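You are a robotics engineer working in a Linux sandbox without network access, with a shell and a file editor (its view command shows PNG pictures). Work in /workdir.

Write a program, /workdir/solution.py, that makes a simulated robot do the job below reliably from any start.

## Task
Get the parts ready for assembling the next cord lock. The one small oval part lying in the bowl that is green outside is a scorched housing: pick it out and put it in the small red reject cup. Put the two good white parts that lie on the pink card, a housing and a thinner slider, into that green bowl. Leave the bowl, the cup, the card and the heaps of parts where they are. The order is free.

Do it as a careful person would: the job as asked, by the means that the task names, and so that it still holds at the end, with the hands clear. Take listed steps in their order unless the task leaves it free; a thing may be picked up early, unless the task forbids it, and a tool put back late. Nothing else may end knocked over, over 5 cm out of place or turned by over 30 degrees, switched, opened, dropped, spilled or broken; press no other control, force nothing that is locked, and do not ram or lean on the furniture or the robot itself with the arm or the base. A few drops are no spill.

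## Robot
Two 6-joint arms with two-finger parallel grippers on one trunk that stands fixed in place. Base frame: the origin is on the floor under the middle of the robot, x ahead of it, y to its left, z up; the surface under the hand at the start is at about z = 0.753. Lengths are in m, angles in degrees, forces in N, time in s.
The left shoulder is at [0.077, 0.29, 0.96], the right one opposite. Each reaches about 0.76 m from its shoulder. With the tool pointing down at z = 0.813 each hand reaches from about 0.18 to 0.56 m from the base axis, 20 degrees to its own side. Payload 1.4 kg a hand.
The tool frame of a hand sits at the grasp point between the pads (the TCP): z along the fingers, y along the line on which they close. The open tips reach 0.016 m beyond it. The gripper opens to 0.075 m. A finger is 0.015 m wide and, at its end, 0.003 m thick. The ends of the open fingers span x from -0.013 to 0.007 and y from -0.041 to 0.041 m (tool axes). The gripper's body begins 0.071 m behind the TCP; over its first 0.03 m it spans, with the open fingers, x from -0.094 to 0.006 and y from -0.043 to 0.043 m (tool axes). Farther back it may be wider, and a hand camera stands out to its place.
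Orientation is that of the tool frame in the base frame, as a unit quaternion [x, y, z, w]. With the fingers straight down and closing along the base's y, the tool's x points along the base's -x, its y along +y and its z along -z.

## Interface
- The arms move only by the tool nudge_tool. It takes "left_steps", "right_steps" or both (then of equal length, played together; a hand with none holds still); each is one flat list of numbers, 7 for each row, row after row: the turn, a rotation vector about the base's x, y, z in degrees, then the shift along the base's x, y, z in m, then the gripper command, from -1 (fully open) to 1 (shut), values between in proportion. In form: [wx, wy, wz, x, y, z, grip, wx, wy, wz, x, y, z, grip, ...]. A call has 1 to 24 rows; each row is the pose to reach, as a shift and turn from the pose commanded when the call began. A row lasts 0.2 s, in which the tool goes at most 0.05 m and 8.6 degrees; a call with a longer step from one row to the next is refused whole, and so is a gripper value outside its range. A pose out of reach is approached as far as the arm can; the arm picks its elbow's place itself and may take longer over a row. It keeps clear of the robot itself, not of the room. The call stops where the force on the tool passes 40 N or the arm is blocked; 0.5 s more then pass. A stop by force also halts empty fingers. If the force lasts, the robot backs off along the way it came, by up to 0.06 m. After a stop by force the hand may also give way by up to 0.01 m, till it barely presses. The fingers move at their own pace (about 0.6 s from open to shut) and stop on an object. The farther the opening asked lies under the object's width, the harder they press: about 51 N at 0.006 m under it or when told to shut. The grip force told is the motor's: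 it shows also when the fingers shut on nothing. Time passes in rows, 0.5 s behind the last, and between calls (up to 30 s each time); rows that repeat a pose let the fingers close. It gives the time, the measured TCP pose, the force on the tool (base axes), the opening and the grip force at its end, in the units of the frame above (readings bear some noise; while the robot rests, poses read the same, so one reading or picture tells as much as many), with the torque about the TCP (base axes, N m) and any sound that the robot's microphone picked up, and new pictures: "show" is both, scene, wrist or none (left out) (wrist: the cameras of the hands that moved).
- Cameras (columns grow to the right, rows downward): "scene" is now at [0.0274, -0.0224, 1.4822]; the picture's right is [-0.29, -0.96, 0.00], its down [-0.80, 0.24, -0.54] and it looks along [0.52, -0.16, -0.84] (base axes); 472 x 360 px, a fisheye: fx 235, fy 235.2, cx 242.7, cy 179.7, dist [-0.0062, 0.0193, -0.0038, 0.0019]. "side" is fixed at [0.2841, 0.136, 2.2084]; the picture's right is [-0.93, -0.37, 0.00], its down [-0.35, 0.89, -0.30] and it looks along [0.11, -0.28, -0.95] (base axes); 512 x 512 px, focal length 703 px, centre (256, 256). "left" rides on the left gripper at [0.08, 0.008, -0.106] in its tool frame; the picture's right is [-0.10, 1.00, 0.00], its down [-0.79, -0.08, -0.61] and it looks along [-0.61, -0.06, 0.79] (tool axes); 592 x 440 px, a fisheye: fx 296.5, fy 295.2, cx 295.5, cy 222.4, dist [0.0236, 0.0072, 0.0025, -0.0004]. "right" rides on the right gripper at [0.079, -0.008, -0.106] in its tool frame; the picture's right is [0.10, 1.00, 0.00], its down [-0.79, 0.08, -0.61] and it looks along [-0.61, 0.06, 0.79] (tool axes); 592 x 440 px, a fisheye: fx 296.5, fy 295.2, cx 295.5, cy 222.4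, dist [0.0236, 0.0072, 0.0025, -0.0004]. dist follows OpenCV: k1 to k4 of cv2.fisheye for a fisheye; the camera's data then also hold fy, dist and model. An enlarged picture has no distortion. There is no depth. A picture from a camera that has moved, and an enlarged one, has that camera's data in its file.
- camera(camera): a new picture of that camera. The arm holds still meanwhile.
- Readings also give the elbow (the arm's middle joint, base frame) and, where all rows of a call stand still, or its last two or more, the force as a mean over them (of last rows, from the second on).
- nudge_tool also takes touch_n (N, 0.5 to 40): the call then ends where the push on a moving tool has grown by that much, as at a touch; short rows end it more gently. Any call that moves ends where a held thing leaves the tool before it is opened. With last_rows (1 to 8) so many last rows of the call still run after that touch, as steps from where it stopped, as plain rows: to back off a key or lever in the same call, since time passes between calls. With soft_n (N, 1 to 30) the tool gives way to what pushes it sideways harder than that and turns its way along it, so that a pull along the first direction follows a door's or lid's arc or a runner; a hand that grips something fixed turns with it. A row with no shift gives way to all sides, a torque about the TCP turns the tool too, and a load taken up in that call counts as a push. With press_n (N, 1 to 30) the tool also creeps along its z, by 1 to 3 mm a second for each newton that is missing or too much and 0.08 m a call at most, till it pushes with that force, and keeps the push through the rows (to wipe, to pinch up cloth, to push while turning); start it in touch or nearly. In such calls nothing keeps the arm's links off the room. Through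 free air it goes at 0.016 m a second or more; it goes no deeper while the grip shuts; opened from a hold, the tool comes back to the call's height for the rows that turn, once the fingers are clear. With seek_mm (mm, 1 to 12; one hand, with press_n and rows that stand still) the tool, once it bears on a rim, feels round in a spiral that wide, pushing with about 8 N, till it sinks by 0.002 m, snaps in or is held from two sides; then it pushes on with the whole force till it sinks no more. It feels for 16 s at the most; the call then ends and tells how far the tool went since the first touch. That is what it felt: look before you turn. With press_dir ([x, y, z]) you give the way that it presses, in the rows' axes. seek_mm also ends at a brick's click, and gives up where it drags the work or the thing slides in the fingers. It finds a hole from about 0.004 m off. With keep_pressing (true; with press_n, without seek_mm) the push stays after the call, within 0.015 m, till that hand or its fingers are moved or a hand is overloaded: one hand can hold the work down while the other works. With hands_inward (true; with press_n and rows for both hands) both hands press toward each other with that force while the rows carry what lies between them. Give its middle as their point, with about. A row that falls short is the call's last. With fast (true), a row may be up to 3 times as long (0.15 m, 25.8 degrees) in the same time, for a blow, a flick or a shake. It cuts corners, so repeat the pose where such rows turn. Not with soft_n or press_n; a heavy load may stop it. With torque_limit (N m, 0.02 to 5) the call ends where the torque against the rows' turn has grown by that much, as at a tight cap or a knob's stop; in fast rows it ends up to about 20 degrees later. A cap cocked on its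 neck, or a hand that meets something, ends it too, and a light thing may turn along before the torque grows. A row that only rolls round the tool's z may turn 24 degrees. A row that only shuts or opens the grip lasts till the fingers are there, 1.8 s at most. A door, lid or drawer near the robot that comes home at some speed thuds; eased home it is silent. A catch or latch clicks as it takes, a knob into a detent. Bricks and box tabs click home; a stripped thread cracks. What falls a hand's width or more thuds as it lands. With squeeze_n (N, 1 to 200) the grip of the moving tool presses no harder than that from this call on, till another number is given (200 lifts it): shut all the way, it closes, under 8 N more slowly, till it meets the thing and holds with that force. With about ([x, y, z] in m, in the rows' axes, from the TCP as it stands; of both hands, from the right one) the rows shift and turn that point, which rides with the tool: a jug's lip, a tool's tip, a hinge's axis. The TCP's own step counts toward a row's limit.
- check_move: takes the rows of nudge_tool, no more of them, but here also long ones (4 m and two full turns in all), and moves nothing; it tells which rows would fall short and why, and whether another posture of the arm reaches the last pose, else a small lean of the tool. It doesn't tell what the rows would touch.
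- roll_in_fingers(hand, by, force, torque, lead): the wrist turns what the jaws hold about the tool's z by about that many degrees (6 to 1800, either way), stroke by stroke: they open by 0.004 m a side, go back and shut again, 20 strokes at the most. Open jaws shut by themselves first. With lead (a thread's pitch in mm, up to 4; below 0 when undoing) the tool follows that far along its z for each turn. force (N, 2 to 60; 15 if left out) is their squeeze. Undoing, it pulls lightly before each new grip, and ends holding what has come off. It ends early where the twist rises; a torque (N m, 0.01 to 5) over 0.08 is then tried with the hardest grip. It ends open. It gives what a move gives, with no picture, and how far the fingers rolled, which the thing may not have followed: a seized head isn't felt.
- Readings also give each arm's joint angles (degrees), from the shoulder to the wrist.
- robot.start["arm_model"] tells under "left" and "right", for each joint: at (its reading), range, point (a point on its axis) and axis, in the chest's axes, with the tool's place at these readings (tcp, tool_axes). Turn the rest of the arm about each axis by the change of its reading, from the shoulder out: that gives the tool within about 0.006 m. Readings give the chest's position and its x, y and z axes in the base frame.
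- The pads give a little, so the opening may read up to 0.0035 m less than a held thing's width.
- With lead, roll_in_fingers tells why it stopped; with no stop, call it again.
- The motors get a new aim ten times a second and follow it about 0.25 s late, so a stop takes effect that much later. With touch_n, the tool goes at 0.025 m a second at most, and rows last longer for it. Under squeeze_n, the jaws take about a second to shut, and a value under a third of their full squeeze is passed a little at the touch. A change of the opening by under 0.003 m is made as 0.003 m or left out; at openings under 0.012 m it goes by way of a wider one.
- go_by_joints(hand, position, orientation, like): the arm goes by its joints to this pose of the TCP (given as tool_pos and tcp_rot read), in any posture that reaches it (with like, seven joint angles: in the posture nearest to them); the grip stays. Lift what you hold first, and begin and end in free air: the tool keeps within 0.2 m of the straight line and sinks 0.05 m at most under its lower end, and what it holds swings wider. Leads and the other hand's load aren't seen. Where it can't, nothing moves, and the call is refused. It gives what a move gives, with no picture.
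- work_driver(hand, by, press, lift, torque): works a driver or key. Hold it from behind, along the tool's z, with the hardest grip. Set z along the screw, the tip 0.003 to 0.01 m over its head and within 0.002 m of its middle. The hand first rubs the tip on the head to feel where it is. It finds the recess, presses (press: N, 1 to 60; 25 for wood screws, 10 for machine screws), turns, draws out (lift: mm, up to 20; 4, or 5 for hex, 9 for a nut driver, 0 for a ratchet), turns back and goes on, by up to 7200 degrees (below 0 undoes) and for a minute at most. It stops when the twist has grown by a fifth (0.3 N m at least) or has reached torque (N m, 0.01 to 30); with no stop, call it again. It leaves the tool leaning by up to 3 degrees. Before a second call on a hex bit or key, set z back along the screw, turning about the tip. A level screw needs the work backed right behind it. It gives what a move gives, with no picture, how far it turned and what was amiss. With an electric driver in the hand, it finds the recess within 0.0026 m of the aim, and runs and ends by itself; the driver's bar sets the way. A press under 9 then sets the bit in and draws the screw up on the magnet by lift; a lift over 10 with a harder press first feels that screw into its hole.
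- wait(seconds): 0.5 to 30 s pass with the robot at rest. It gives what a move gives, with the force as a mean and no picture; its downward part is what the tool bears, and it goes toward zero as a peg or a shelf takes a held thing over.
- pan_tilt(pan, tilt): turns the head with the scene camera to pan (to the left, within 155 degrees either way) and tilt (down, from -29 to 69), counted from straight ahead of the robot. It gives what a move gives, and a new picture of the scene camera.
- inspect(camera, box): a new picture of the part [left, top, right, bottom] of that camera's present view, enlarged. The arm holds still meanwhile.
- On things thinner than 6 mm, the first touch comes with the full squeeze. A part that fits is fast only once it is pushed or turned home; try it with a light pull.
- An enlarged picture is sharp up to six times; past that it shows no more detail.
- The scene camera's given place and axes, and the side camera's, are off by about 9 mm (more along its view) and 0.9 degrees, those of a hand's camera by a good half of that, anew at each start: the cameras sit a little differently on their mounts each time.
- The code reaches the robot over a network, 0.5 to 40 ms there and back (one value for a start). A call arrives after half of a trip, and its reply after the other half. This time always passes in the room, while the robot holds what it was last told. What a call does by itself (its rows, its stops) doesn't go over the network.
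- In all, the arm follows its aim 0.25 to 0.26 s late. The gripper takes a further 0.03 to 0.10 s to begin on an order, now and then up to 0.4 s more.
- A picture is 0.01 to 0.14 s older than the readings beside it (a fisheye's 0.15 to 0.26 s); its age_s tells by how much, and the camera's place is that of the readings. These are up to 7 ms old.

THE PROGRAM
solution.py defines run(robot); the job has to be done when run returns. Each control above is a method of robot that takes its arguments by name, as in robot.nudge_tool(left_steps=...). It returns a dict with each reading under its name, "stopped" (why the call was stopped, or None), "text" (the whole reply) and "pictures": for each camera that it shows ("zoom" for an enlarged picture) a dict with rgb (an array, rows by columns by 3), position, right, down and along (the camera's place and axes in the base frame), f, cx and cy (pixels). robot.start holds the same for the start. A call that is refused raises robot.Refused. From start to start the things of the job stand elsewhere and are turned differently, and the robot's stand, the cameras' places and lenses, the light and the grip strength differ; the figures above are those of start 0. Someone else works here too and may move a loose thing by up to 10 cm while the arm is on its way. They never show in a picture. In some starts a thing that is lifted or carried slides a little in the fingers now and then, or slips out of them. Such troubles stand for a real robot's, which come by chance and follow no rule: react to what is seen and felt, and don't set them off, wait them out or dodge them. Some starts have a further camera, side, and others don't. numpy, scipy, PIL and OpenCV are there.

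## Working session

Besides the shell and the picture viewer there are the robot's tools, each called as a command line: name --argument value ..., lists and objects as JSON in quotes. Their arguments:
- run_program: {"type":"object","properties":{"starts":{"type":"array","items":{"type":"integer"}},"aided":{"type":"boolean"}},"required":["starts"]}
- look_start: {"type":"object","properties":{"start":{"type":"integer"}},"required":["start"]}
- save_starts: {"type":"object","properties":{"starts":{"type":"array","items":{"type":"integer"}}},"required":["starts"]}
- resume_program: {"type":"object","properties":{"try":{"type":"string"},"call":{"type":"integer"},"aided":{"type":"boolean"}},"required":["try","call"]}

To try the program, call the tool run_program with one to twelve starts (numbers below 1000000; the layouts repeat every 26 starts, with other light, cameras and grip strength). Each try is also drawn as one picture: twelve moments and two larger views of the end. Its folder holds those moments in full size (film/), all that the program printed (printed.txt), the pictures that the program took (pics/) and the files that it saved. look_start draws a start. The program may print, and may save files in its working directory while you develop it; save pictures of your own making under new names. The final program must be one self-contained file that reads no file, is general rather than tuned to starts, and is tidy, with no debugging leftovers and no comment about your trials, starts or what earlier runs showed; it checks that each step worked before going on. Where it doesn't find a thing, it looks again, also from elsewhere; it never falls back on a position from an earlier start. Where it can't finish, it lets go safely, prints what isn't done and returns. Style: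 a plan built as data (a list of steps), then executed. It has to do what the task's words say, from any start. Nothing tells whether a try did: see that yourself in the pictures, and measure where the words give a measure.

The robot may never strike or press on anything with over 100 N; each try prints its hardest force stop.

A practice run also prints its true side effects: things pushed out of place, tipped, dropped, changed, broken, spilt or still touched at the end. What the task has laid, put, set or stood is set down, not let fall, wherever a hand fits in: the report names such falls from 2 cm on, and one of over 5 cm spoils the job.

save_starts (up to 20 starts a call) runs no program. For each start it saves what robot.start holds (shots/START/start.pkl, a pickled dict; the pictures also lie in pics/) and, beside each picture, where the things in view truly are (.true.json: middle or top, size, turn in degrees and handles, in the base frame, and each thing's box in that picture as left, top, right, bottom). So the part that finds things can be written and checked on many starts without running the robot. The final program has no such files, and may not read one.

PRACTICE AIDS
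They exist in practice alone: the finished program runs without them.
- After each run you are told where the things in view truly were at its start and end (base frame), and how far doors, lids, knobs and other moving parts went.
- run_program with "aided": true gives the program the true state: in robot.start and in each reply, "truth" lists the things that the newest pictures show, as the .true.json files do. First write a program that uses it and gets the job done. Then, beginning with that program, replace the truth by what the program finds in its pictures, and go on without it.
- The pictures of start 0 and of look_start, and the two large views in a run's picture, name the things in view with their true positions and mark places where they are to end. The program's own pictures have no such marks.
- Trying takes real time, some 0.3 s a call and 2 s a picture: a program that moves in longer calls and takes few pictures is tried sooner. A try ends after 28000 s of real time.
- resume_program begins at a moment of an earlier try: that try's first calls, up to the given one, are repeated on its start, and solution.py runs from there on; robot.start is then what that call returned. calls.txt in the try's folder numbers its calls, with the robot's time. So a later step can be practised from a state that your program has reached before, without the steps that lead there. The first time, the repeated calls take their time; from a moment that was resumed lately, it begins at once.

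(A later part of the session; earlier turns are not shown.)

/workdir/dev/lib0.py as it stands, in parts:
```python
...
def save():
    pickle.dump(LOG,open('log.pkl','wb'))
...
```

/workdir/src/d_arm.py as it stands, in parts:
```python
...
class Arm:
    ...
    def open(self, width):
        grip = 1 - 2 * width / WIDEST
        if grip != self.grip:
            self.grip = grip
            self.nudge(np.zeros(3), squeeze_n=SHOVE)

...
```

run_program --starts '[107301,383875,729147,287669,745756,168426,607219,419694,694477,503820,962216,679534]'

```text
start 107301: the program ran to its end; ended at 226 s after 212 calls; force stops 0; side effects: none; picture: runs/058_start107301/film.png
truly, at the start (base frame, m): scorched cord lock housing middle [0.48, 0.05, 0.761], turned 90.0 degrees; reject cup middle [0.385, -0.108, 0.768], turned -142.0 degrees; cord lock housing middle [0.58, -0.06, 0.754], turned 90.0 degrees; weighing bowl middle [0.48, 0.05, 0.775], turned 90.0 degrees; cord lock slider middle [0.581, -0.1, 0.753], turned 90.0 degrees; cord lock housing middle [0.82, -0.613, 0.768], turned 10.0 degrees; cord lock housing middle [0.795, -0.606, 0.766], turned -152.0 degrees; cord lock housing middle [0.82, -0.577, 0.763], turned 168.0 degrees; cord lock housing middle [0.809, -0.588, 0.769], turned 123.0 degrees; cord lock housing middle [0.833, -0.588, 0.767], turned 174.0 degrees; cord lock housing middle [0.792, -0.579, 0.765], turned 139.0 degrees; cord lock housing middle [0.762, -0.606, 0.759], turned -32.0 degrees; cord lock housing middle [0.814, -0.565, 0.77], turned 23.0 degrees; cord lock housing middle [0.802, -0.536, 0.757], turned -139.0 degrees; cord lock housing middle [0.792, -0.557, 0.76], turned 6.0 degrees; cord lock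 housing middle [0.775, -0.614, 0.768], turned 114.0 degrees
truly, at the end (base frame, m): scorched cord lock housing middle [0.394, -0.124, 0.761], turned 132.0 degrees; reject cup middle [0.385, -0.111, 0.768], turned -145.0 degrees; cord lock housing middle [0.489, 0.053, 0.761], turned 103.0 degrees; weighing bowl middle [0.48, 0.05, 0.775], turned 90.0 degrees; cord lock slider middle [0.474, 0.052, 0.76], turned 99.0 degrees; cord lock housing middle [0.82, -0.613, 0.768], turned 10.0 degrees; cord lock housing middle [0.795, -0.606, 0.766], turned -152.0 degrees; cord lock housing middle [0.82, -0.577, 0.763], turned 168.0 degrees; cord lock housing middle [0.809, -0.588, 0.769], turned 123.0 degrees; cord lock housing middle [0.833, -0.588, 0.767], turned 174.0 degrees; cord lock housing middle [0.792, -0.579, 0.765], turned 139.0 degrees; cord lock housing middle [0.762, -0.606, 0.759], turned -32.0 degrees; cord lock housing middle [0.814, -0.565, 0.77], turned 23.0 degrees; cord lock housing middle [0.775, -0.614, 0.768], turned 114.0 degrees; cord lock housing middle [0.824, -0.548, 0.776], turned 134.0 degrees; cord lock housing middle [0.817, -0.529, 0.769], turned 2.0 degrees
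Done.

start 383875: the program ran to its end; ended at 293 s after 249 calls; force stops 0; side effects: none; picture: runs/058_start383875/film.png
truly, at the start (base frame, m): scorched cord lock housing middle [0.53, 0.15, 0.761], turned 90.0 degrees; reject cup middle [0.442, -0.133, 0.768], turned 137.0 degrees; cord lock housing middle [0.63, 0.04, 0.754], turned 90.0 degrees; weighing bowl middle [0.53, 0.15, 0.775], turned 90.0 degrees; cord lock slider middle [0.631, 0.0, 0.753], turned 90.0 degrees; cord lock housing middle [0.87, -0.513, 0.768], turned 10.0 degrees; cord lock housing middle [0.844, -0.506, 0.766], turned -152.0 degrees; cord lock housing middle [0.87, -0.477, 0.763], turned 168.0 degrees; cord lock housing middle [0.859, -0.489, 0.769], turned 123.0 degrees; cord lock housing middle [0.883, -0.488, 0.767], turned 174.0 degrees; cord lock housing middle [0.842, -0.479, 0.765], turned 139.0 degrees; cord lock housing middle [0.812, -0.507, 0.759], turned -32.0 degrees; cord lock housing middle [0.831, -0.527, 0.766], turned -59.0 degrees; cord lock housing middle [0.864, -0.465, 0.77], turned 23.0 degrees; cord lock housing middle [0.852, -0.436, 0.757], turned -139.0 degrees; cord lock housing middle [0.841, -0.457, 0.76], turned 6.0 degrees
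truly, at the end (base frame, m): scorched cord lock housing middle [0.441, -0.153, 0.761], turned -100.0 degrees; reject cup middle [0.442, -0.134, 0.768], turned 138.0 degrees; cord lock housing middle [0.545, 0.148, 0.761], turned 86.0 degrees; weighing bowl middle [0.53, 0.15, 0.775], turned 90.0 degrees; cord lock slider middle [0.523, 0.151, 0.76], turned 86.0 degrees; cord lock housing middle [0.87, -0.513, 0.768], turned 10.0 degrees; cord lock housing middle [0.844, -0.506, 0.766], turned -152.0 degrees; cord lock housing middle [0.87, -0.477, 0.763], turned 168.0 degrees; cord lock housing middle [0.859, -0.489, 0.769], turned 123.0 degrees; cord lock housing middle [0.883, -0.488, 0.767], turned 174.0 degrees; cord lock housing middle [0.842, -0.479, 0.765], turned 139.0 degrees; cord lock housing middle [0.812, -0.507, 0.759], turned -32.0 degrees; cord lock housing middle [0.831, -0.527, 0.766], turned -59.0 degrees; cord lock housing middle [0.864, -0.465, 0.77], turned 23.0 degrees; cord lock housing middle [0.852, -0.436, 0.757], turned -139.0 degrees; cord lock housing middle [0.841, -0.457, 0.76], turned 6.0 degrees
Done.

start 729147: the program ran to its end; ended at 199 s after 205 calls; force stops 0; side effects: none; picture: runs/058_start729147/film.png
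truly, at the start (base frame, m): scorched cord lock housing middle [0.43, 0.05, 0.761], turned 90.0 degrees; reject cup middle [0.425, -0.214, 0.768], turned -155.0 degrees; cord lock housing middle [0.53, -0.06, 0.754], turned 90.0 degrees; weighing bowl middle [0.43, 0.05, 0.775], turned 90.0 degrees; cord lock slider middle [0.531, -0.1, 0.753], turned 90.0 degrees; cord lock housing middle [0.77, -0.613, 0.768], turned 10.0 degrees; cord lock housing middle [0.744, -0.606, 0.766], turned -152.0 degrees; cord lock housing middle [0.736, -0.595, 0.76], turned -102.0 degrees; cord lock housing middle [0.77, -0.577, 0.763], turned 168.0 degrees; cord lock housing middle [0.759, -0.589, 0.769], turned 123.0 degrees; cord lock housing middle [0.783, -0.588, 0.767], turned 174.0 degrees; cord lock housing middle [0.742, -0.579, 0.765], turned 139.0 degrees; cord lock housing middle [0.712, -0.607, 0.759], turned -32.0 degrees; cord lock housing middle [0.731, -0.627, 0.766], turned -59.0 degrees; cord lock housing middle [0.764, -0.565, 0.77], turned 23.0 degrees; cord lock housing middle [0.752, -0.536, 0.757], turned -139.0 degrees
truly, at the end (base frame, m): scorched cord lock housing middle [0.43, -0.231, 0.761], turned 105.0 degrees; reject cup middle [0.425, -0.214, 0.768], turned -155.0 degrees; cord lock housing middle [0.424, 0.055, 0.761], turned 92.0 degrees; weighing bowl middle [0.431, 0.051, 0.775], turned 92.0 degrees; cord lock slider middle [0.446, 0.054, 0.76], turned 91.0 degrees; cord lock housing middle [0.77, -0.613, 0.768], turned 10.0 degrees; cord lock housing middle [0.744, -0.606, 0.766], turned -152.0 degrees; cord lock housing middle [0.736, -0.595, 0.76], turned -102.0 degrees; cord lock housing middle [0.77, -0.577, 0.763], turned 168.0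 degrees; cord lock housing middle [0.759, -0.589, 0.769], turned 123.0 degrees; cord lock housing middle [0.783, -0.588, 0.767], turned 174.0 degrees; cord lock housing middle [0.742, -0.579, 0.765], turned 139.0 degrees; cord lock housing middle [0.712, -0.607, 0.759], turned -32.0 degrees; cord lock housing middle [0.731, -0.627, 0.766], turned -59.0 degrees; cord lock housing middle [0.764, -0.565, 0.77], turned 23.0 degrees; cord lock housing middle [0.752, -0.536, 0.757], turned -139.0 degrees
Done.

start 287669: the program ran to its end; ended at 196 s after 186 calls; force stops 0; side effects: none; picture: runs/058_start287669/film.png
truly, at the start (base frame, m): scorched cord lock housing middle [0.38, 0.1, 0.761], turned 90.0 degrees; reject cup middle [0.31, -0.154, 0.768], turned 54.0 degrees; cord lock housing middle [0.48, -0.01, 0.754], turned 90.0 degrees; weighing bowl middle [0.38, 0.1, 0.775], turned 90.0 degrees; cord lock slider middle [0.481, -0.05, 0.753], turned 90.0 degrees; cord lock housing middle [0.72, -0.563, 0.768], turned 10.0 degrees; cord lock housing middle [0.694, -0.556, 0.766], turned -152.0 degrees; cord lock housing middle [0.72, -0.527, 0.763], turned 168.0 degrees; cord lock housing middle [0.709, -0.539, 0.769], turned 123.0 degrees; cord lock housing middle [0.733, -0.538, 0.767], turned 174.0 degrees; cord lock housing middle [0.692, -0.529, 0.765], turned 139.0 degrees; cord lock housing middle [0.662, -0.557, 0.759], turned -32.0 degrees; cord lock housing middle [0.681, -0.577, 0.766], turned -59.0 degrees; cord lock housing middle [0.714, -0.515, 0.77], turned 23.0 degrees; cord lock housing middle [0.702, -0.486, 0.757], turned -139.0 degrees; cord lock housing middle [0.691, -0.507, 0.76], turned 6.0 degrees
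truly, at the end (base frame, m): scorched cord lock housing middle [0.297, -0.15, 0.761], turned -11.0 degrees; reject cup middle [0.31, -0.153, 0.768], turned 54.0 degrees; cord lock housing middle [0.39, 0.107, 0.761], turned 108.0 degrees; weighing bowl middle [0.38, 0.1, 0.775], turned 90.0 degrees; cord lock slider middle [0.371, 0.099, 0.76], turned 81.0 degrees; cord lock housing middle [0.72, -0.563, 0.768], turned 10.0 degrees; cord lock housing middle [0.694, -0.556, 0.766], turned -152.0 degrees; cord lock housing middle [0.72, -0.527, 0.763], turned 168.0 degrees; cord lock housing middle [0.709, -0.539, 0.769], turned 123.0 degrees; cord lock housing middle [0.733, -0.538, 0.767], turned 174.0 degrees; cord lock housing middle [0.692, -0.529, 0.765], turned 139.0 degrees; cord lock housing middle [0.662, -0.557, 0.759], turned -32.0 degrees; cord lock housing middle [0.681, -0.577, 0.766], turned -59.0 degrees; cord lock housing middle [0.714, -0.515, 0.77], turned 23.0 degrees; cord lock housing middle [0.702, -0.486, 0.757], turned -139.0 degrees; cord lock housing middle [0.691, -0.507, 0.76], turned 6.0 degrees
Done.

start 745756: the program ran to its end; ended at 232 s after 224 calls; force stops 0; side effects: none; picture: runs/058_start745756/film.png
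truly, at the start (base frame, m): scorched cord lock housing middle [0.43, 0.05, 0.761], turned 90.0 degrees; reject cup middle [0.377, -0.082, 0.768], turned 22.0 degrees; cord lock housing middle [0.53, -0.06, 0.754], turned 90.0 degrees; weighing bowl middle [0.43, 0.05, 0.775], turned 90.0 degrees; cord lock slider middle [0.531, -0.1, 0.753], turned 90.0 degrees; cord lock housing middle [0.77, -0.613, 0.768], turned 10.0 degrees; cord lock housing middle [0.745, -0.606, 0.766], turned -152.0 degrees; cord lock housing middle [0.77, -0.577, 0.763], turned 168.0 degrees; cord lock housing middle [0.759, -0.588, 0.769], turned 123.0 degrees; cord lock housing middle [0.783, -0.588, 0.767], turned 174.0 degrees; cord lock housing middle [0.742, -0.579, 0.765], turned 139.0 degrees; cord lock housing middle [0.712, -0.606, 0.759], turned -32.0 degrees; cord lock housing middle [0.731, -0.626, 0.766], turned -59.0 degrees; cord lock housing middle [0.764, -0.565, 0.77], turned 23.0 degrees; cord lock housing middle [0.752, -0.536, 0.757], turned -139.0 degrees; cord lock housing middle [0.742, -0.557, 0.76], turned 6.0 degrees
truly, at the end (base frame, m): scorched cord lock housing middle [0.366, -0.073, 0.761], turned -40.0 degrees; reject cup middle [0.377, -0.081, 0.768], turned 22.0 degrees; cord lock housing middle [0.443, 0.059, 0.761], turned -152.0 degrees; weighing bowl middle [0.43, 0.05, 0.775], turned 90.0 degrees; cord lock slider middle [0.42, 0.052, 0.76], turned 84.0 degrees; cord lock housing middle [0.77, -0.613, 0.768], turned 10.0 degrees; cord lock housing middle [0.77, -0.577, 0.763], turned 168.0 degrees; cord lock housing middle [0.759, -0.588, 0.769], turned 123.0 degrees; cord lock housing middle [0.783, -0.588, 0.767], turned 174.0 degrees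; cord lock housing middle [0.742, -0.579, 0.765], turned 139.0 degrees; cord lock housing middle [0.712, -0.606, 0.759], turned -32.0 degrees; cord lock housing middle [0.731, -0.626, 0.766], turned -59.0 degrees; cord lock housing middle [0.764, -0.565, 0.77], turned 23.0 degrees; cord lock housing middle [0.752, -0.536, 0.757], turned -139.0 degrees; cord lock housing middle [0.742, -0.557, 0.76], turned 6.0 degrees; cord lock housing middle [0.725, -0.614, 0.768], turned 114.0 degrees
Done.

start 168426: the program ran to its end; ended at 221 s after 213 calls; force stops 0; side effects: none; picture: runs/058_start168426/film.png
truly, at the start (base frame, m): scorched cord lock housing middle [0.43, 0.05, 0.761], turned 90.0 degrees; reject cup middle [0.377, -0.082, 0.768], turned 22.0 degrees; cord lock housing middle [0.53, -0.06, 0.754], turned 90.0 degrees; weighing bowl middle [0.43, 0.05, 0.775], turned 90.0 degrees; cord lock slider middle [0.531, -0.1, 0.753], turned 90.0 degrees; cord lock housing middle [0.77, -0.613, 0.768], turned 10.0 degrees; cord lock housing middle [0.745, -0.606, 0.766], turned -152.0 degrees; cord lock housing middle [0.77, -0.577, 0.763], turned 168.0 degrees; cord lock housing middle [0.759, -0.588, 0.769], turned 123.0 degrees; cord lock housing middle [0.783, -0.588, 0.767], turned 174.0 degrees; cord lock housing middle [0.742, -0.579, 0.765], turned 139.0 degrees; cord lock housing middle [0.712, -0.606, 0.759], turned -32.0 degrees; cord lock housing middle [0.764, -0.565, 0.77], turned 23.0 degrees; cord lock housing middle [0.752, -0.536, 0.757], turned -139.0 degrees; cord lock housing middle [0.742, -0.557, 0.76], turned 6.0 degrees; cord lock housing middle [0.725, -0.614, 0.768], turned 114.0 degrees
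truly, at the end (base frame, m): scorched cord lock housing middle [0.364, -0.074, 0.761], turned -41.0 degrees; reject cup middle [0.375, -0.084, 0.768], turned 23.0 degrees; cord lock housing middle [0.43, 0.062, 0.761], turned -151.0 degrees; weighing bowl middle [0.43, 0.05, 0.775], turned 90.0 degrees; cord lock slider middle [0.429, 0.039, 0.76], turned 178.0 degrees; cord lock housing middle [0.77, -0.613, 0.768], turned 10.0 degrees; cord lock housing middle [0.745, -0.606, 0.766], turned -152.0 degrees; cord lock housing middle [0.77, -0.577, 0.763], turned 168.0 degrees; cord lock housing middle [0.759, -0.588, 0.769], turned 123.0 degrees; cord lock housing middle [0.783, -0.588, 0.767], turned 174.0 degrees; cord lock housing middle [0.742, -0.579, 0.765], turned 139.0 degrees; cord lock housing middle [0.712, -0.606, 0.759], turned -32.0 degrees; cord lock housing middle [0.764, -0.565, 0.77], turned 23.0 degrees; cord lock housing middle [0.752, -0.536, 0.757], turned -139.0 degrees; cord lock housing middle [0.742, -0.557, 0.76], turned 6.0 degrees; cord lock housing middle [0.725, -0.614, 0.768], turned 114.0 degrees
Done.

start 607219: the program ran to its end; ended at 290 s after 273 calls; force stops 0; side effects: none; picture: runs/058_start607219/film.png
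truly, at the start (base frame, m): scorched cord lock housing middle [0.43, 0.05, 0.761], turned 90.0 degrees; reject cup middle [0.309, -0.111, 0.768], turned 94.0 degrees; cord lock housing middle [0.53, -0.06, 0.754], turned 90.0 degrees; weighing bowl middle [0.43, 0.05, 0.775], turned 90.0 degrees; cord lock slider middle [0.531, -0.1, 0.753], turned 90.0 degrees; cord lock housing middle [0.77, -0.613, 0.768], turned 10.0 degrees; cord lock housing middle [0.745, -0.606, 0.766], turned -152.0 degrees; cord lock housing middle [0.759, -0.588, 0.769], turned 123.0 degrees; cord lock housing middle [0.783, -0.588, 0.767], turned 174.0 degrees; cord lock housing middle [0.742, -0.579, 0.765], turned 139.0 degrees; cord lock housing middle [0.712, -0.606, 0.759], turned -32.0 degrees; cord lock housing middle [0.731, -0.626, 0.766], turned -59.0 degrees; cord lock housing middle [0.764, -0.565, 0.77], turned 23.0 degrees; cord lock housing middle [0.752, -0.536, 0.757], turned -139.0 degrees; cord lock housing middle [0.742, -0.557, 0.76], turned 6.0 degrees; cord lock housing middle [0.725, -0.614, 0.768], turned 114.0 degrees
truly, at the end (base frame, m): scorched cord lock housing middle [0.293, -0.118, 0.761], turned 22.0 degrees; reject cup middle [0.309, -0.111, 0.768], turned 94.0 degrees; cord lock housing middle [0.439, 0.045, 0.761], turned -156.0 degrees; weighing bowl middle [0.43, 0.05, 0.775], turned 90.0 degrees; cord lock slider middle [0.422, 0.055, 0.76], turned -131.0 degrees; cord lock housing middle [0.77, -0.613, 0.768], turned 10.0 degrees; cord lock housing middle [0.745, -0.606, 0.766], turned -152.0 degrees; cord lock housing middle [0.759, -0.588, 0.769], turned 123.0 degrees; cord lock housing middle [0.783, -0.588, 0.767], turned 174.0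 degrees; cord lock housing middle [0.742, -0.579, 0.765], turned 139.0 degrees; cord lock housing middle [0.712, -0.606, 0.759], turned -32.0 degrees; cord lock housing middle [0.764, -0.565, 0.77], turned 23.0 degrees; cord lock housing middle [0.752, -0.536, 0.757], turned -139.0 degrees; cord lock housing middle [0.742, -0.557, 0.76], turned 6.0 degrees; cord lock housing middle [0.725, -0.614, 0.768], turned 114.0 degrees; cord lock housing middle [0.759, -0.532, 0.763], turned -93.0 degrees
Looking again: the right arm stopped: stopped in row 7 (right hand): the held thing left the tool; the commanded pose is now the measured one.
Done.

start 419694: the program ran to its end; ended at 193 s after 195 calls; force stops 0; side effects: none; picture: runs/058_start419694/film.png
truly, at the start (base frame, m): scorched cord lock housing middle [0.43, 0.05, 0.761], turned 90.0 degrees; reject cup middle [0.333, -0.137, 0.768], turned -126.0 degrees; cord lock housing middle [0.53, -0.06, 0.754], turned 90.0 degrees; weighing bowl middle [0.43, 0.05, 0.775], turned 90.0 degrees; cord lock slider middle [0.531, -0.1, 0.753], turned 90.0 degrees; cord lock housing middle [0.77, -0.613, 0.768], turned 10.0 degrees; cord lock housing middle [0.745, -0.606, 0.766], turned -152.0 degrees; cord lock housing middle [0.77, -0.577, 0.763], turned 168.0 degrees; cord lock housing middle [0.759, -0.588, 0.769], turned 123.0 degrees; cord lock housing middle [0.783, -0.588, 0.767], turned 174.0 degrees; cord lock housing middle [0.742, -0.579, 0.765], turned 139.0 degrees; cord lock housing middle [0.712, -0.606, 0.759], turned -32.0 degrees; cord lock housing middle [0.764, -0.565, 0.77], turned 23.0 degrees; cord lock housing middle [0.752, -0.536, 0.757], turned -139.0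 degrees; cord lock housing middle [0.742, -0.557, 0.76], turned 6.0 degrees; cord lock housing middle [0.725, -0.614, 0.768], turned 114.0 degrees
truly, at the end (base frame, m): scorched cord lock housing middle [0.34, -0.152, 0.761], turned 119.0 degrees; reject cup middle [0.331, -0.138, 0.768], turned -127.0 degrees; cord lock housing middle [0.44, 0.052, 0.761], turned 86.0 degrees; weighing bowl middle [0.43, 0.05, 0.775], turned 90.0 degrees; cord lock slider middle [0.42, 0.054, 0.76], turned 86.0 degrees; cord lock housing middle [0.77, -0.613, 0.768], turned 10.0 degrees; cord lock housing middle [0.745, -0.606, 0.766], turned -152.0 degrees; cord lock housing middle [0.77, -0.577, 0.763], turned 168.0 degrees; cord lock housing middle [0.759, -0.588, 0.769], turned 123.0 degrees; cord lock housing middle [0.783, -0.588, 0.767], turned 174.0 degrees; cord lock housing middle [0.742, -0.579, 0.765], turned 139.0 degrees; cord lock housing middle [0.712, -0.606, 0.759], turned -32.0 degrees; cord lock housing middle [0.764, -0.565, 0.77], turned 23.0 degrees; cord lock housing middle [0.752, -0.536, 0.757], turned -139.0 degrees; cord lock housing middle [0.742, -0.557, 0.76], turned 6.0 degrees; cord lock housing middle [0.725, -0.614, 0.768], turned 114.0 degrees
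Done.

start 694477: the program ran to its end; ended at 243 s after 223 calls; force stops 0; side effects: none; picture: runs/058_start694477/film.png
truly, at the start (base frame, m): scorched cord lock housing middle [0.43, 0.05, 0.761], turned 90.0 degrees; reject cup middle [0.438, -0.142, 0.768], turned -65.0 degrees; cord lock housing middle [0.53, -0.06, 0.754], turned 90.0 degrees; weighing bowl middle [0.43, 0.05, 0.775], turned 90.0 degrees; cord lock slider middle [0.531, -0.1, 0.753], turned 90.0 degrees; cord lock housing middle [0.77, -0.613, 0.768], turned 10.0 degrees; cord lock housing middle [0.745, -0.606, 0.766], turned -152.0 degrees; cord lock housing middle [0.77, -0.577, 0.763], turned 168.0 degrees; cord lock housing middle [0.759, -0.588, 0.769], turned 123.0 degrees; cord lock housing middle [0.783, -0.588, 0.767], turned 174.0 degrees; cord lock housing middle [0.742, -0.579, 0.765], turned 139.0 degrees; cord lock housing middle [0.712, -0.606, 0.759], turned -32.0 degrees; cord lock housing middle [0.731, -0.626, 0.766], turned -59.0 degrees; cord lock housing middle [0.764, -0.565, 0.77], turned 23.0 degrees; cord lock housing middle [0.752, -0.536, 0.757], turned -139.0 degrees; cord lock housing middle [0.742, -0.557, 0.76], turned 6.0 degrees
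truly, at the end (base frame, m): scorched cord lock housing middle [0.454, -0.135, 0.761], turned 36.0 degrees; reject cup middle [0.44, -0.142, 0.768], turned -67.0 degrees; cord lock housing middle [0.438, 0.051, 0.761], turned 85.0 degrees; weighing bowl middle [0.43, 0.05, 0.775], turned 90.0 degrees; cord lock slider middle [0.418, 0.051, 0.76], turned 90.0 degrees; cord lock housing middle [0.77, -0.613, 0.768], turned 10.0 degrees; cord lock housing middle [0.745, -0.606, 0.766], turned -152.0 degrees; cord lock housing middle [0.77, -0.577, 0.763], turned 168.0 degrees; cord lock housing middle [0.759, -0.588, 0.769], turned 123.0 degrees; cord lock housing middle [0.783, -0.588, 0.767], turned 174.0 degrees; cord lock housing middle [0.742, -0.579, 0.765], turned 139.0 degrees; cord lock housing middle [0.712, -0.606, 0.759], turned -32.0 degrees; cord lock housing middle [0.764, -0.565, 0.77], turned 23.0 degrees; cord lock housing middle [0.752, -0.536, 0.757], turned -139.0 degrees; cord lock housing middle [0.742, -0.557, 0.76], turned 6.0 degrees; cord lock housing middle [0.725, -0.614, 0.768], turned 114.0 degrees
Done.

start 503820: the program ran to its end; ended at 239 s after 220 calls; force stops 0; side effects: none; picture: runs/058_start503820/film.png
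truly, at the start (base frame, m): scorched cord lock housing middle [0.43, 0.05, 0.761], turned 90.0 degrees; reject cup middle [0.304, -0.1, 0.768], turned -115.0 degrees; cord lock housing middle [0.53, -0.06, 0.754], turned 90.0 degrees; weighing bowl middle [0.43, 0.05, 0.775], turned 90.0 degrees; cord lock slider middle [0.531, -0.1, 0.753], turned 90.0 degrees; cord lock housing middle [0.77, -0.613, 0.768], turned 10.0 degrees; cord lock housing middle [0.744, -0.606, 0.766], turned -152.0 degrees; cord lock housing middle [0.77, -0.577, 0.763], turned 168.0 degrees; cord lock housing middle [0.759, -0.589, 0.769], turned 123.0 degrees; cord lock housing middle [0.742, -0.579, 0.765], turned 139.0 degrees; cord lock housing middle [0.712, -0.607, 0.759], turned -32.0 degrees; cord lock housing middle [0.731, -0.627, 0.766], turned -59.0 degrees; cord lock housing middle [0.764, -0.565, 0.77], turned 23.0 degrees; cord lock housing middle [0.752, -0.536, 0.757], turned -139.0 degrees; cord lock housing middle [0.741, -0.557, 0.76], turned 6.0 degrees; cord lock housing middle [0.724, -0.614, 0.768], turned 114.0 degrees
truly, at the end (base frame, m): scorched cord lock housing middle [0.313, -0.111, 0.761], turned 132.0 degrees; reject cup middle [0.303, -0.101, 0.768], turned -115.0 degrees; cord lock housing middle [0.441, 0.051, 0.761], turned -138.0 degrees; weighing bowl middle [0.43, 0.05, 0.775], turned 90.0 degrees; cord lock slider middle [0.419, 0.05, 0.76], turned 92.0 degrees; cord lock housing middle [0.77, -0.613, 0.768], turned 10.0 degrees; cord lock housing middle [0.744, -0.606, 0.766], turned -152.0 degrees; cord lock housing middle [0.77, -0.577, 0.763], turned 168.0 degrees; cord lock housing middle [0.759, -0.589, 0.769], turned 123.0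 degrees; cord lock housing middle [0.742, -0.579, 0.765], turned 139.0 degrees; cord lock housing middle [0.712, -0.607, 0.759], turned -32.0 degrees; cord lock housing middle [0.731, -0.627, 0.766], turned -59.0 degrees; cord lock housing middle [0.764, -0.565, 0.77], turned 23.0 degrees; cord lock housing middle [0.752, -0.536, 0.757], turned -139.0 degrees; cord lock housing middle [0.741, -0.557, 0.76], turned 6.0 degrees; cord lock housing middle [0.724, -0.614, 0.768], turned 114.0 degrees
Done.

start 962216: the program ran to its end; ended at 199 s after 192 calls; force stops 0; side effects: none; picture: runs/058_start962216/film.png
truly, at the start (base frame, m): scorched cord lock housing middle [0.43, 0.0, 0.761], turned 90.0 degrees; reject cup middle [0.467, -0.279, 0.768], turned 28.0 degrees; cord lock housing middle [0.53, -0.11, 0.754], turned 90.0 degrees; weighing bowl middle [0.43, 0.0, 0.775], turned 90.0 degrees; cord lock slider middle [0.531, -0.15, 0.753], turned 90.0 degrees; cord lock housing middle [0.77, -0.663, 0.768], turned 10.0 degrees; cord lock housing middle [0.745, -0.656, 0.766], turned -152.0 degrees; cord lock housing middle [0.77, -0.627, 0.763], turned 168.0 degrees; cord lock housing middle [0.759, -0.638, 0.769], turned 123.0 degrees; cord lock housing middle [0.783, -0.638, 0.767], turned 174.0 degrees; cord lock housing middle [0.742, -0.629, 0.765], turned 139.0 degrees; cord lock housing middle [0.712, -0.656, 0.759], turned -32.0 degrees; cord lock housing middle [0.731, -0.676, 0.766], turned -59.0 degrees; cord lock housing middle [0.764, -0.615, 0.77], turned 23.0 degrees; cord lock housing middle [0.752, -0.586, 0.757], turned -139.0 degrees; cord lock housing middle [0.742, -0.607, 0.76], turned 6.0 degrees
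truly, at the end (base frame, m): scorched cord lock housing middle [0.453, -0.269, 0.761], turned -42.0 degrees; reject cup middle [0.468, -0.278, 0.768], turned 29.0 degrees; cord lock housing middle [0.439, 0.004, 0.761], turned 78.0 degrees; weighing bowl middle [0.43, 0.001, 0.775], turned 90.0 degrees; cord lock slider middle [0.419, 0.003, 0.76], turned 86.0 degrees; cord lock housing middle [0.77, -0.663, 0.768], turned 10.0 degrees; cord lock housing middle [0.745, -0.656, 0.766], turned -152.0 degrees; cord lock housing middle [0.77, -0.627, 0.763], turned 168.0 degrees; cord lock housing middle [0.759, -0.638, 0.769], turned 123.0 degrees; cord lock housing middle [0.783, -0.638, 0.767], turned 174.0 degrees; cord lock housing middle [0.742, -0.629, 0.765], turned 139.0 degrees; cord lock housing middle [0.712, -0.656, 0.759], turned -32.0 degrees; cord lock housing middle [0.731, -0.676, 0.766], turned -59.0 degrees; cord lock housing middle [0.764, -0.615, 0.77], turned 23.0 degrees; cord lock housing middle [0.752, -0.586, 0.757], turned -139.0 degrees; cord lock housing middle [0.742, -0.607, 0.76], turned 6.0 degrees
Done.

start 679534: the program ran to its end; ended at 264 s after 247 calls; force stops 0; side effects: none; picture: runs/058_start679534/film.png
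truly, at the start (base frame, m): scorched cord lock housing middle [0.43, 0.05, 0.761], turned 90.0 degrees; reject cup middle [0.377, -0.082, 0.768], turned 22.0 degrees; cord lock housing middle [0.53, -0.06, 0.754], turned 90.0 degrees; weighing bowl middle [0.43, 0.05, 0.775], turned 90.0 degrees; cord lock slider middle [0.531, -0.1, 0.753], turned 90.0 degrees; cord lock housing middle [0.77, -0.613, 0.768], turned 10.0 degrees; cord lock housing middle [0.745, -0.606, 0.766], turned -152.0 degrees; cord lock housing middle [0.77, -0.577, 0.763], turned 168.0 degrees; cord lock housing middle [0.759, -0.588, 0.769], turned 123.0 degrees; cord lock housing middle [0.783, -0.588, 0.767], turned 174.0 degrees; cord lock housing middle [0.742, -0.579, 0.765], turned 139.0 degrees; cord lock housing middle [0.712, -0.606, 0.759], turned -32.0 degrees; cord lock housing middle [0.764, -0.565, 0.77], turned 23.0 degrees; cord lock housing middle [0.752, -0.536, 0.757], turned -139.0 degrees; cord lock housing middle [0.742, -0.557, 0.76], turned 6.0 degrees; cord lock housing middle [0.725, -0.614, 0.768], turned 114.0 degrees
truly, at the end (base frame, m): scorched cord lock housing middle [0.365, -0.071, 0.761], turned -42.0 degrees; reject cup middle [0.377, -0.082, 0.768], turned 22.0 degrees; cord lock housing middle [0.419, 0.052, 0.761], turned 88.0 degrees; weighing bowl middle [0.43, 0.05, 0.775], turned 90.0 degrees; cord lock slider middle [0.441, 0.051, 0.76], turned 88.0 degrees; cord lock housing middle [0.77, -0.613, 0.768], turned 10.0 degrees; cord lock housing middle [0.745, -0.606, 0.766], turned -152.0 degrees; cord lock housing middle [0.77, -0.577, 0.763], turned 168.0 degrees; cord lock housing middle [0.759, -0.588, 0.769], turned 123.0 degrees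; cord lock housing middle [0.783, -0.588, 0.767], turned 174.0 degrees; cord lock housing middle [0.742, -0.579, 0.765], turned 139.0 degrees; cord lock housing middle [0.712, -0.606, 0.759], turned -32.0 degrees; cord lock housing middle [0.764, -0.565, 0.77], turned 23.0 degrees; cord lock housing middle [0.752, -0.536, 0.757], turned -139.0 degrees; cord lock housing middle [0.742, -0.557, 0.76], turned 6.0 degrees; cord lock housing middle [0.725, -0.614, 0.768], turned 114.0 degrees
Done.
```

```bash
cd /workdir && cat dev/last.py && python dev/last.py 058 && cmp solution.py dev/solution_v4.py && cmp solution.py runs/058_start607219/solution.py && echo same
```

```text
import sys,glob
from PIL import Image,ImageDraw
ds=sorted(glob.glob(f'/workdir/runs/{sys.argv[1]}_start*'))
W=260;n=5 if len(ds)<=10 else 6
M=Image.new('RGB',(W*n,W*((len(ds)+n-1)//n)))
for i,d in enumerate(ds):
    im=Image.open(sorted(glob.glob(d+'/pics/*_zoom.png'))[-1]).convert('RGB').resize((W,W))
    ImageDraw.Draw(im).text((4,4),d.split('start')[1],fill=(255,255,0))
    M.paste(im,(W*(i%n),W*(i//n)))
M.save('/workdir/dev/m1.png')
same
```

View /workdir/runs/058_start607219/film.png

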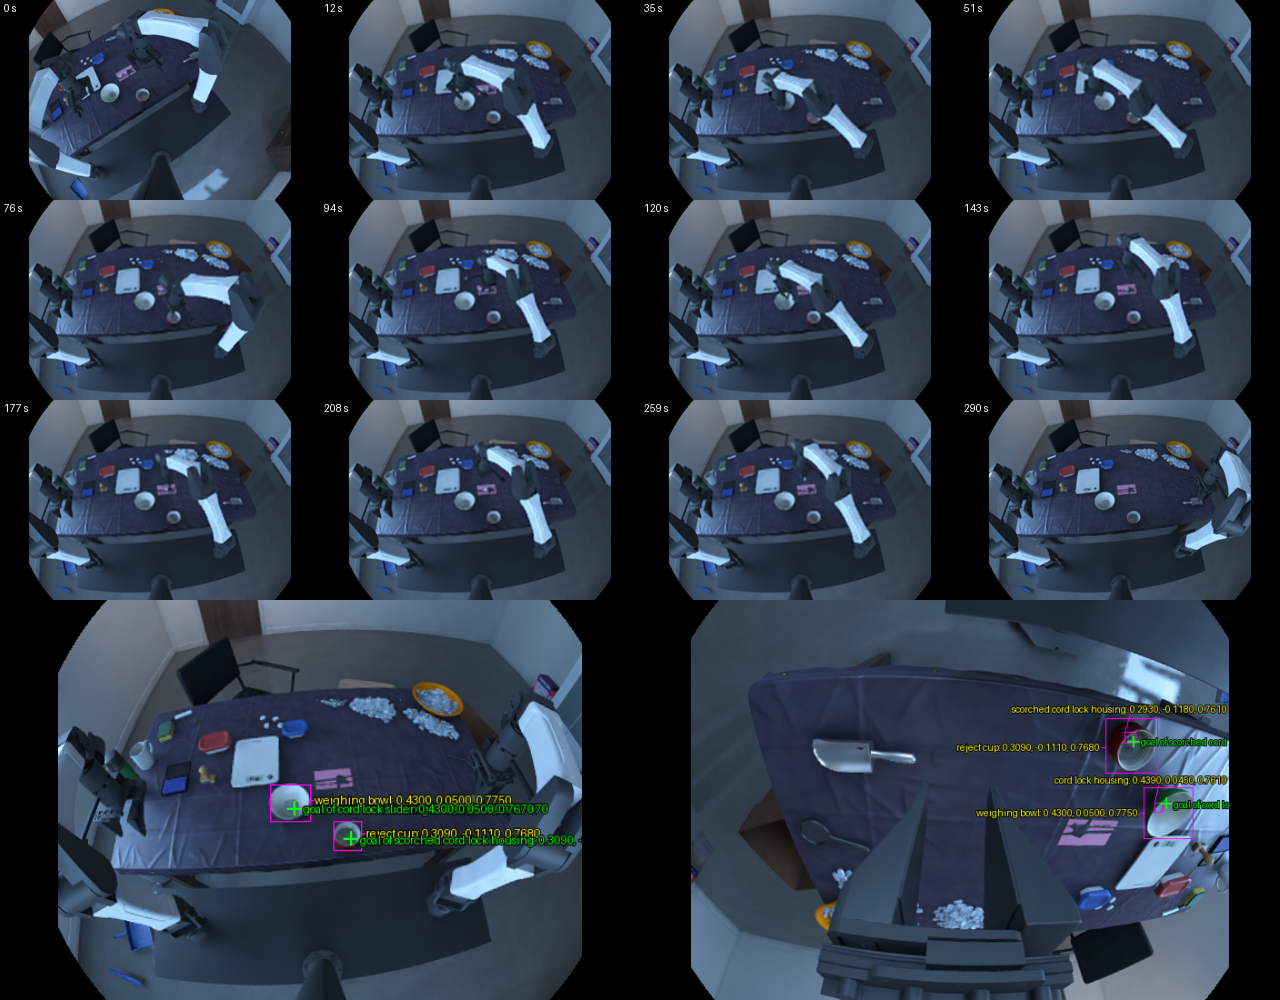

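View /workdir/dev/m1.png

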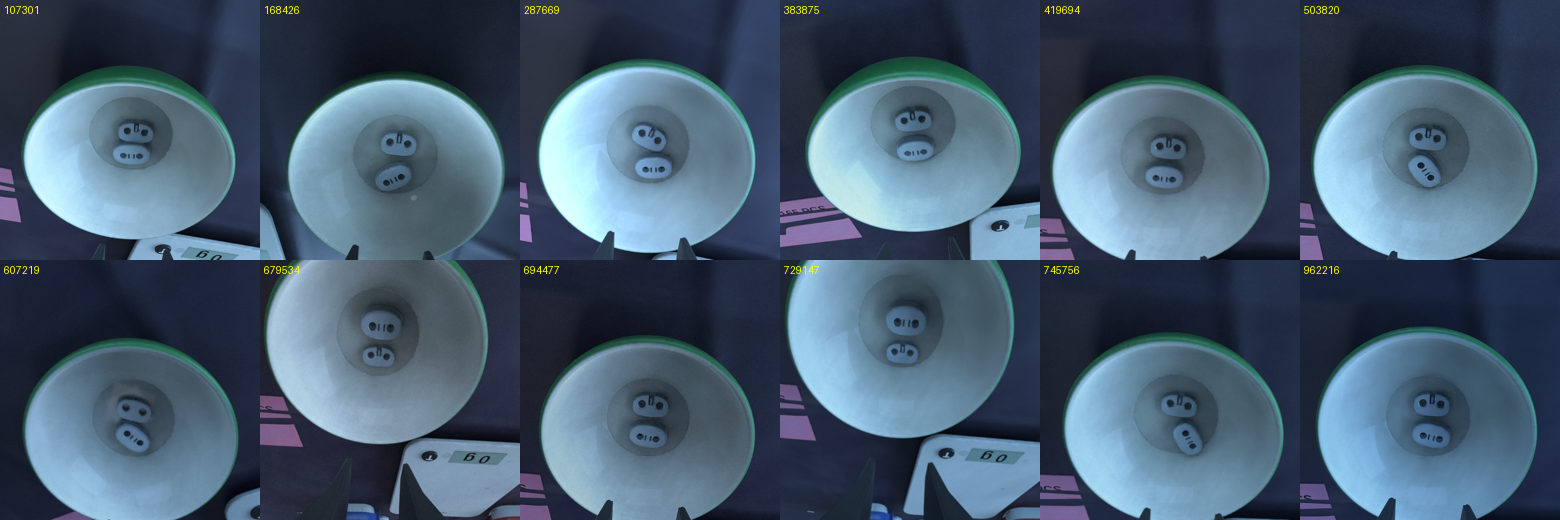

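```bash
cd /workdir && grep -n -B14 -A6 " wait" runs/058_start607219/calls.txt | cut -c1-80; ls runs/058_start607219/pics | grep -c zoom.png; grep -c "inspect\|camera\|pan_tilt" runs/058_start607219/calls.txt; awk '/ wait/{exit} /inspect|camera|pan_tilt/{n++} END{print n}' runs/058_start607219/calls.txt; ls runs/058_start607219/pics | head -8; cat dev/mt.py
```

```text
170-170 181.4 s nudge_tool
171-171 182.7 s nudge_tool
172-172 184.1 s nudge_tool
173-173 185.4 s nudge_tool
174-174 186.7 s nudge_tool
175-175 186.7 s inspect
176-176 188.7 s nudge_tool
177-177 188.7 s inspect
178-178 190.1 s nudge_tool
179-179 190.1 s inspect
180-180 191.8 s nudge_tool
181-181 193.3 s nudge_tool
182-182 194.8 s nudge_tool
183-183 197.1 s nudge_tool
184:184 199.1 s wait
185-185 200.4 s nudge_tool
186-186 202.0 s nudge_tool
187-187 203.5 s nudge_tool
188-188 203.5 s camera
189-189 203.8 s inspect
190-190 204.4 s check_move
40
57
40
000_left.json
000_left.png
000_right.json
000_right.png
000_scene.json
000_scene.png
000_side.json
000_side.png
import sys,glob
from PIL import Image,ImageDraw
d=glob.glob(f'/workdir/runs/{sys.argv[1].replace("_","_start")}')[0]; a,b=int(sys.argv[2]),int(sys.argv[3]); W=int(sys.argv[4]) if len(sys.argv)>4 else 160
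fs=[f for f in sorted(glob.glob(d+'/pics/*_zoom.png')) if a<=int(f.split('/')[-1][:3])<=b]
n=1280//W
M=Image.new('RGB',(W*n,W*((len(fs)+n-1)//n)))
for i,f in enumerate(fs):
    im=Image.open(f).convert('RGB').resize((W,W),Image.LANCZOS); ImageDraw.Draw(im).text((3,3),f.split('/')[-1][:3],fill=(255,255,0)); M.paste(im,(W*(i%n),W*(i//n)))
M.save('/workdir/dev/m1.png'); print(len(fs))
```

```bash
cd /workdir && ls runs/058_start607219/pics/*_zoom.png | sed 's/.*\///' | tr '\n' ' '; python - <<'E'
import glob
from PIL import Image, ImageDraw
d='/workdir/runs/058_start607219'
calls=[l.split() for l in open(d+'/calls.txt')]
ins=[c for c in calls if c[-1]=='inspect']
fs=sorted(glob.glob(d+'/pics/*_zoom.png'))
sel=[(c,f) for c,f in zip(ins,fs) if 174<=int(c[0])<=250]
W=256;n=5
M=Image.new('RGB',(W*n,W*((len(sel)+n-1)//n)))
for i,(c,f) in enumerate(sel):
    im=Image.open(f).convert('RGB').resize((W,W),Image.LANCZOS); ImageDraw.Draw(im).text((3,3),c[1]+' s',fill=(255,255,0)); M.paste(im,(W*(i%n),W*(i//n)))
M.save('/workdir/dev/m2.png')
E
```

```text
005_zoom.png 008_zoom.png 017_zoom.png 022_zoom.png 030_zoom.png 042_zoom.png 045_zoom.png 047_zoom.png 058_zoom.png 068_zoom.png 086_zoom.png 090_zoom.png 102_zoom.png 106_zoom.png 117_zoom.png 119_zoom.png 122_zoom.png 134_zoom.png 152_zoom.png 156_zoom.png 164_zoom.png 172_zoom.png 181_zoom.png 183_zoom.png 194_zoom.png 203_zoom.png 205_zoom.png 207_zoom.png 218_zoom.png 230_zoom.png 235_zoom.png 244_zoom.png 246_zoom.png 256_zoom.png 267_zoom.png 269_zoom.png 271_zoom.png 285_zoom.png 305_zoom.png 307_zoom.png 
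```

View /workdir/dev/m2.png

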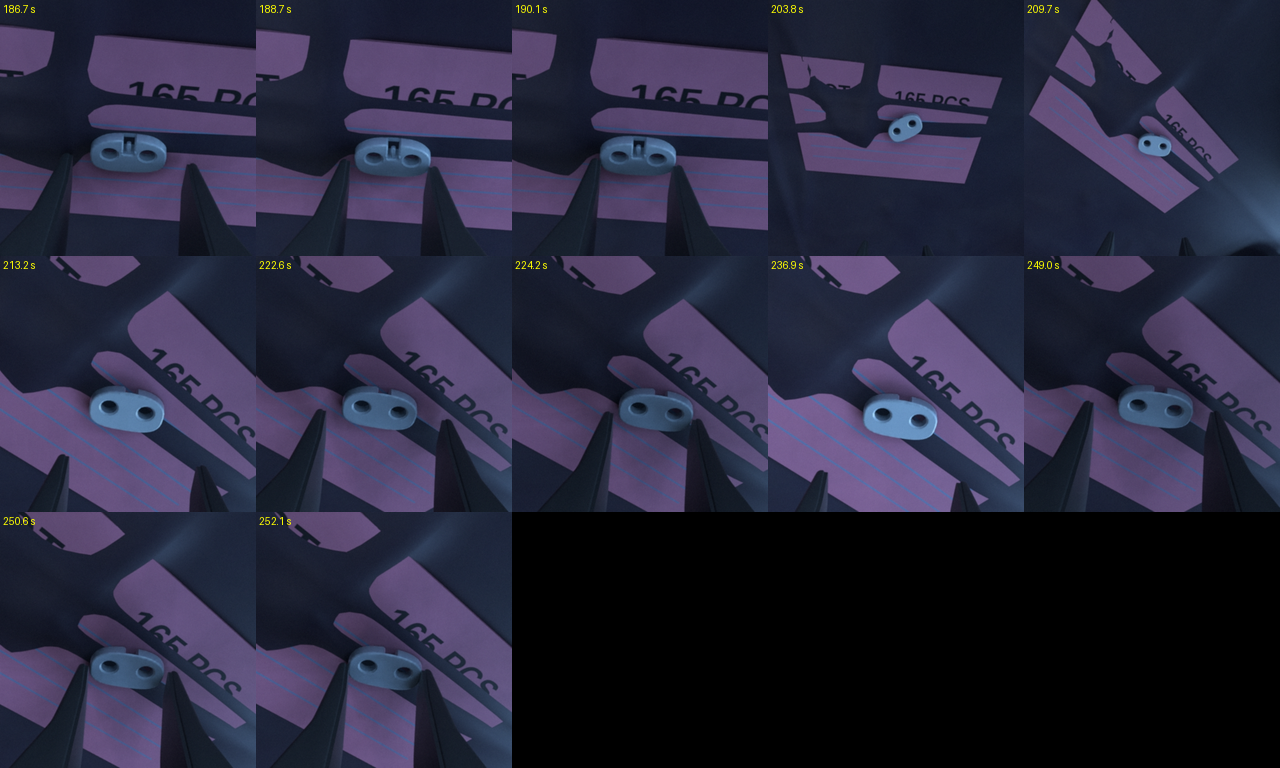

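```bash
cd /workdir && python -c "
import random
print([26*random.randrange(100,38000)+k for k in (1,7,10,11,19,20,21,22,0,13)])"
```

```text
[247417, 137443, 188640, 553681, 417241, 368180, 247619, 824638, 56940, 763919]
```

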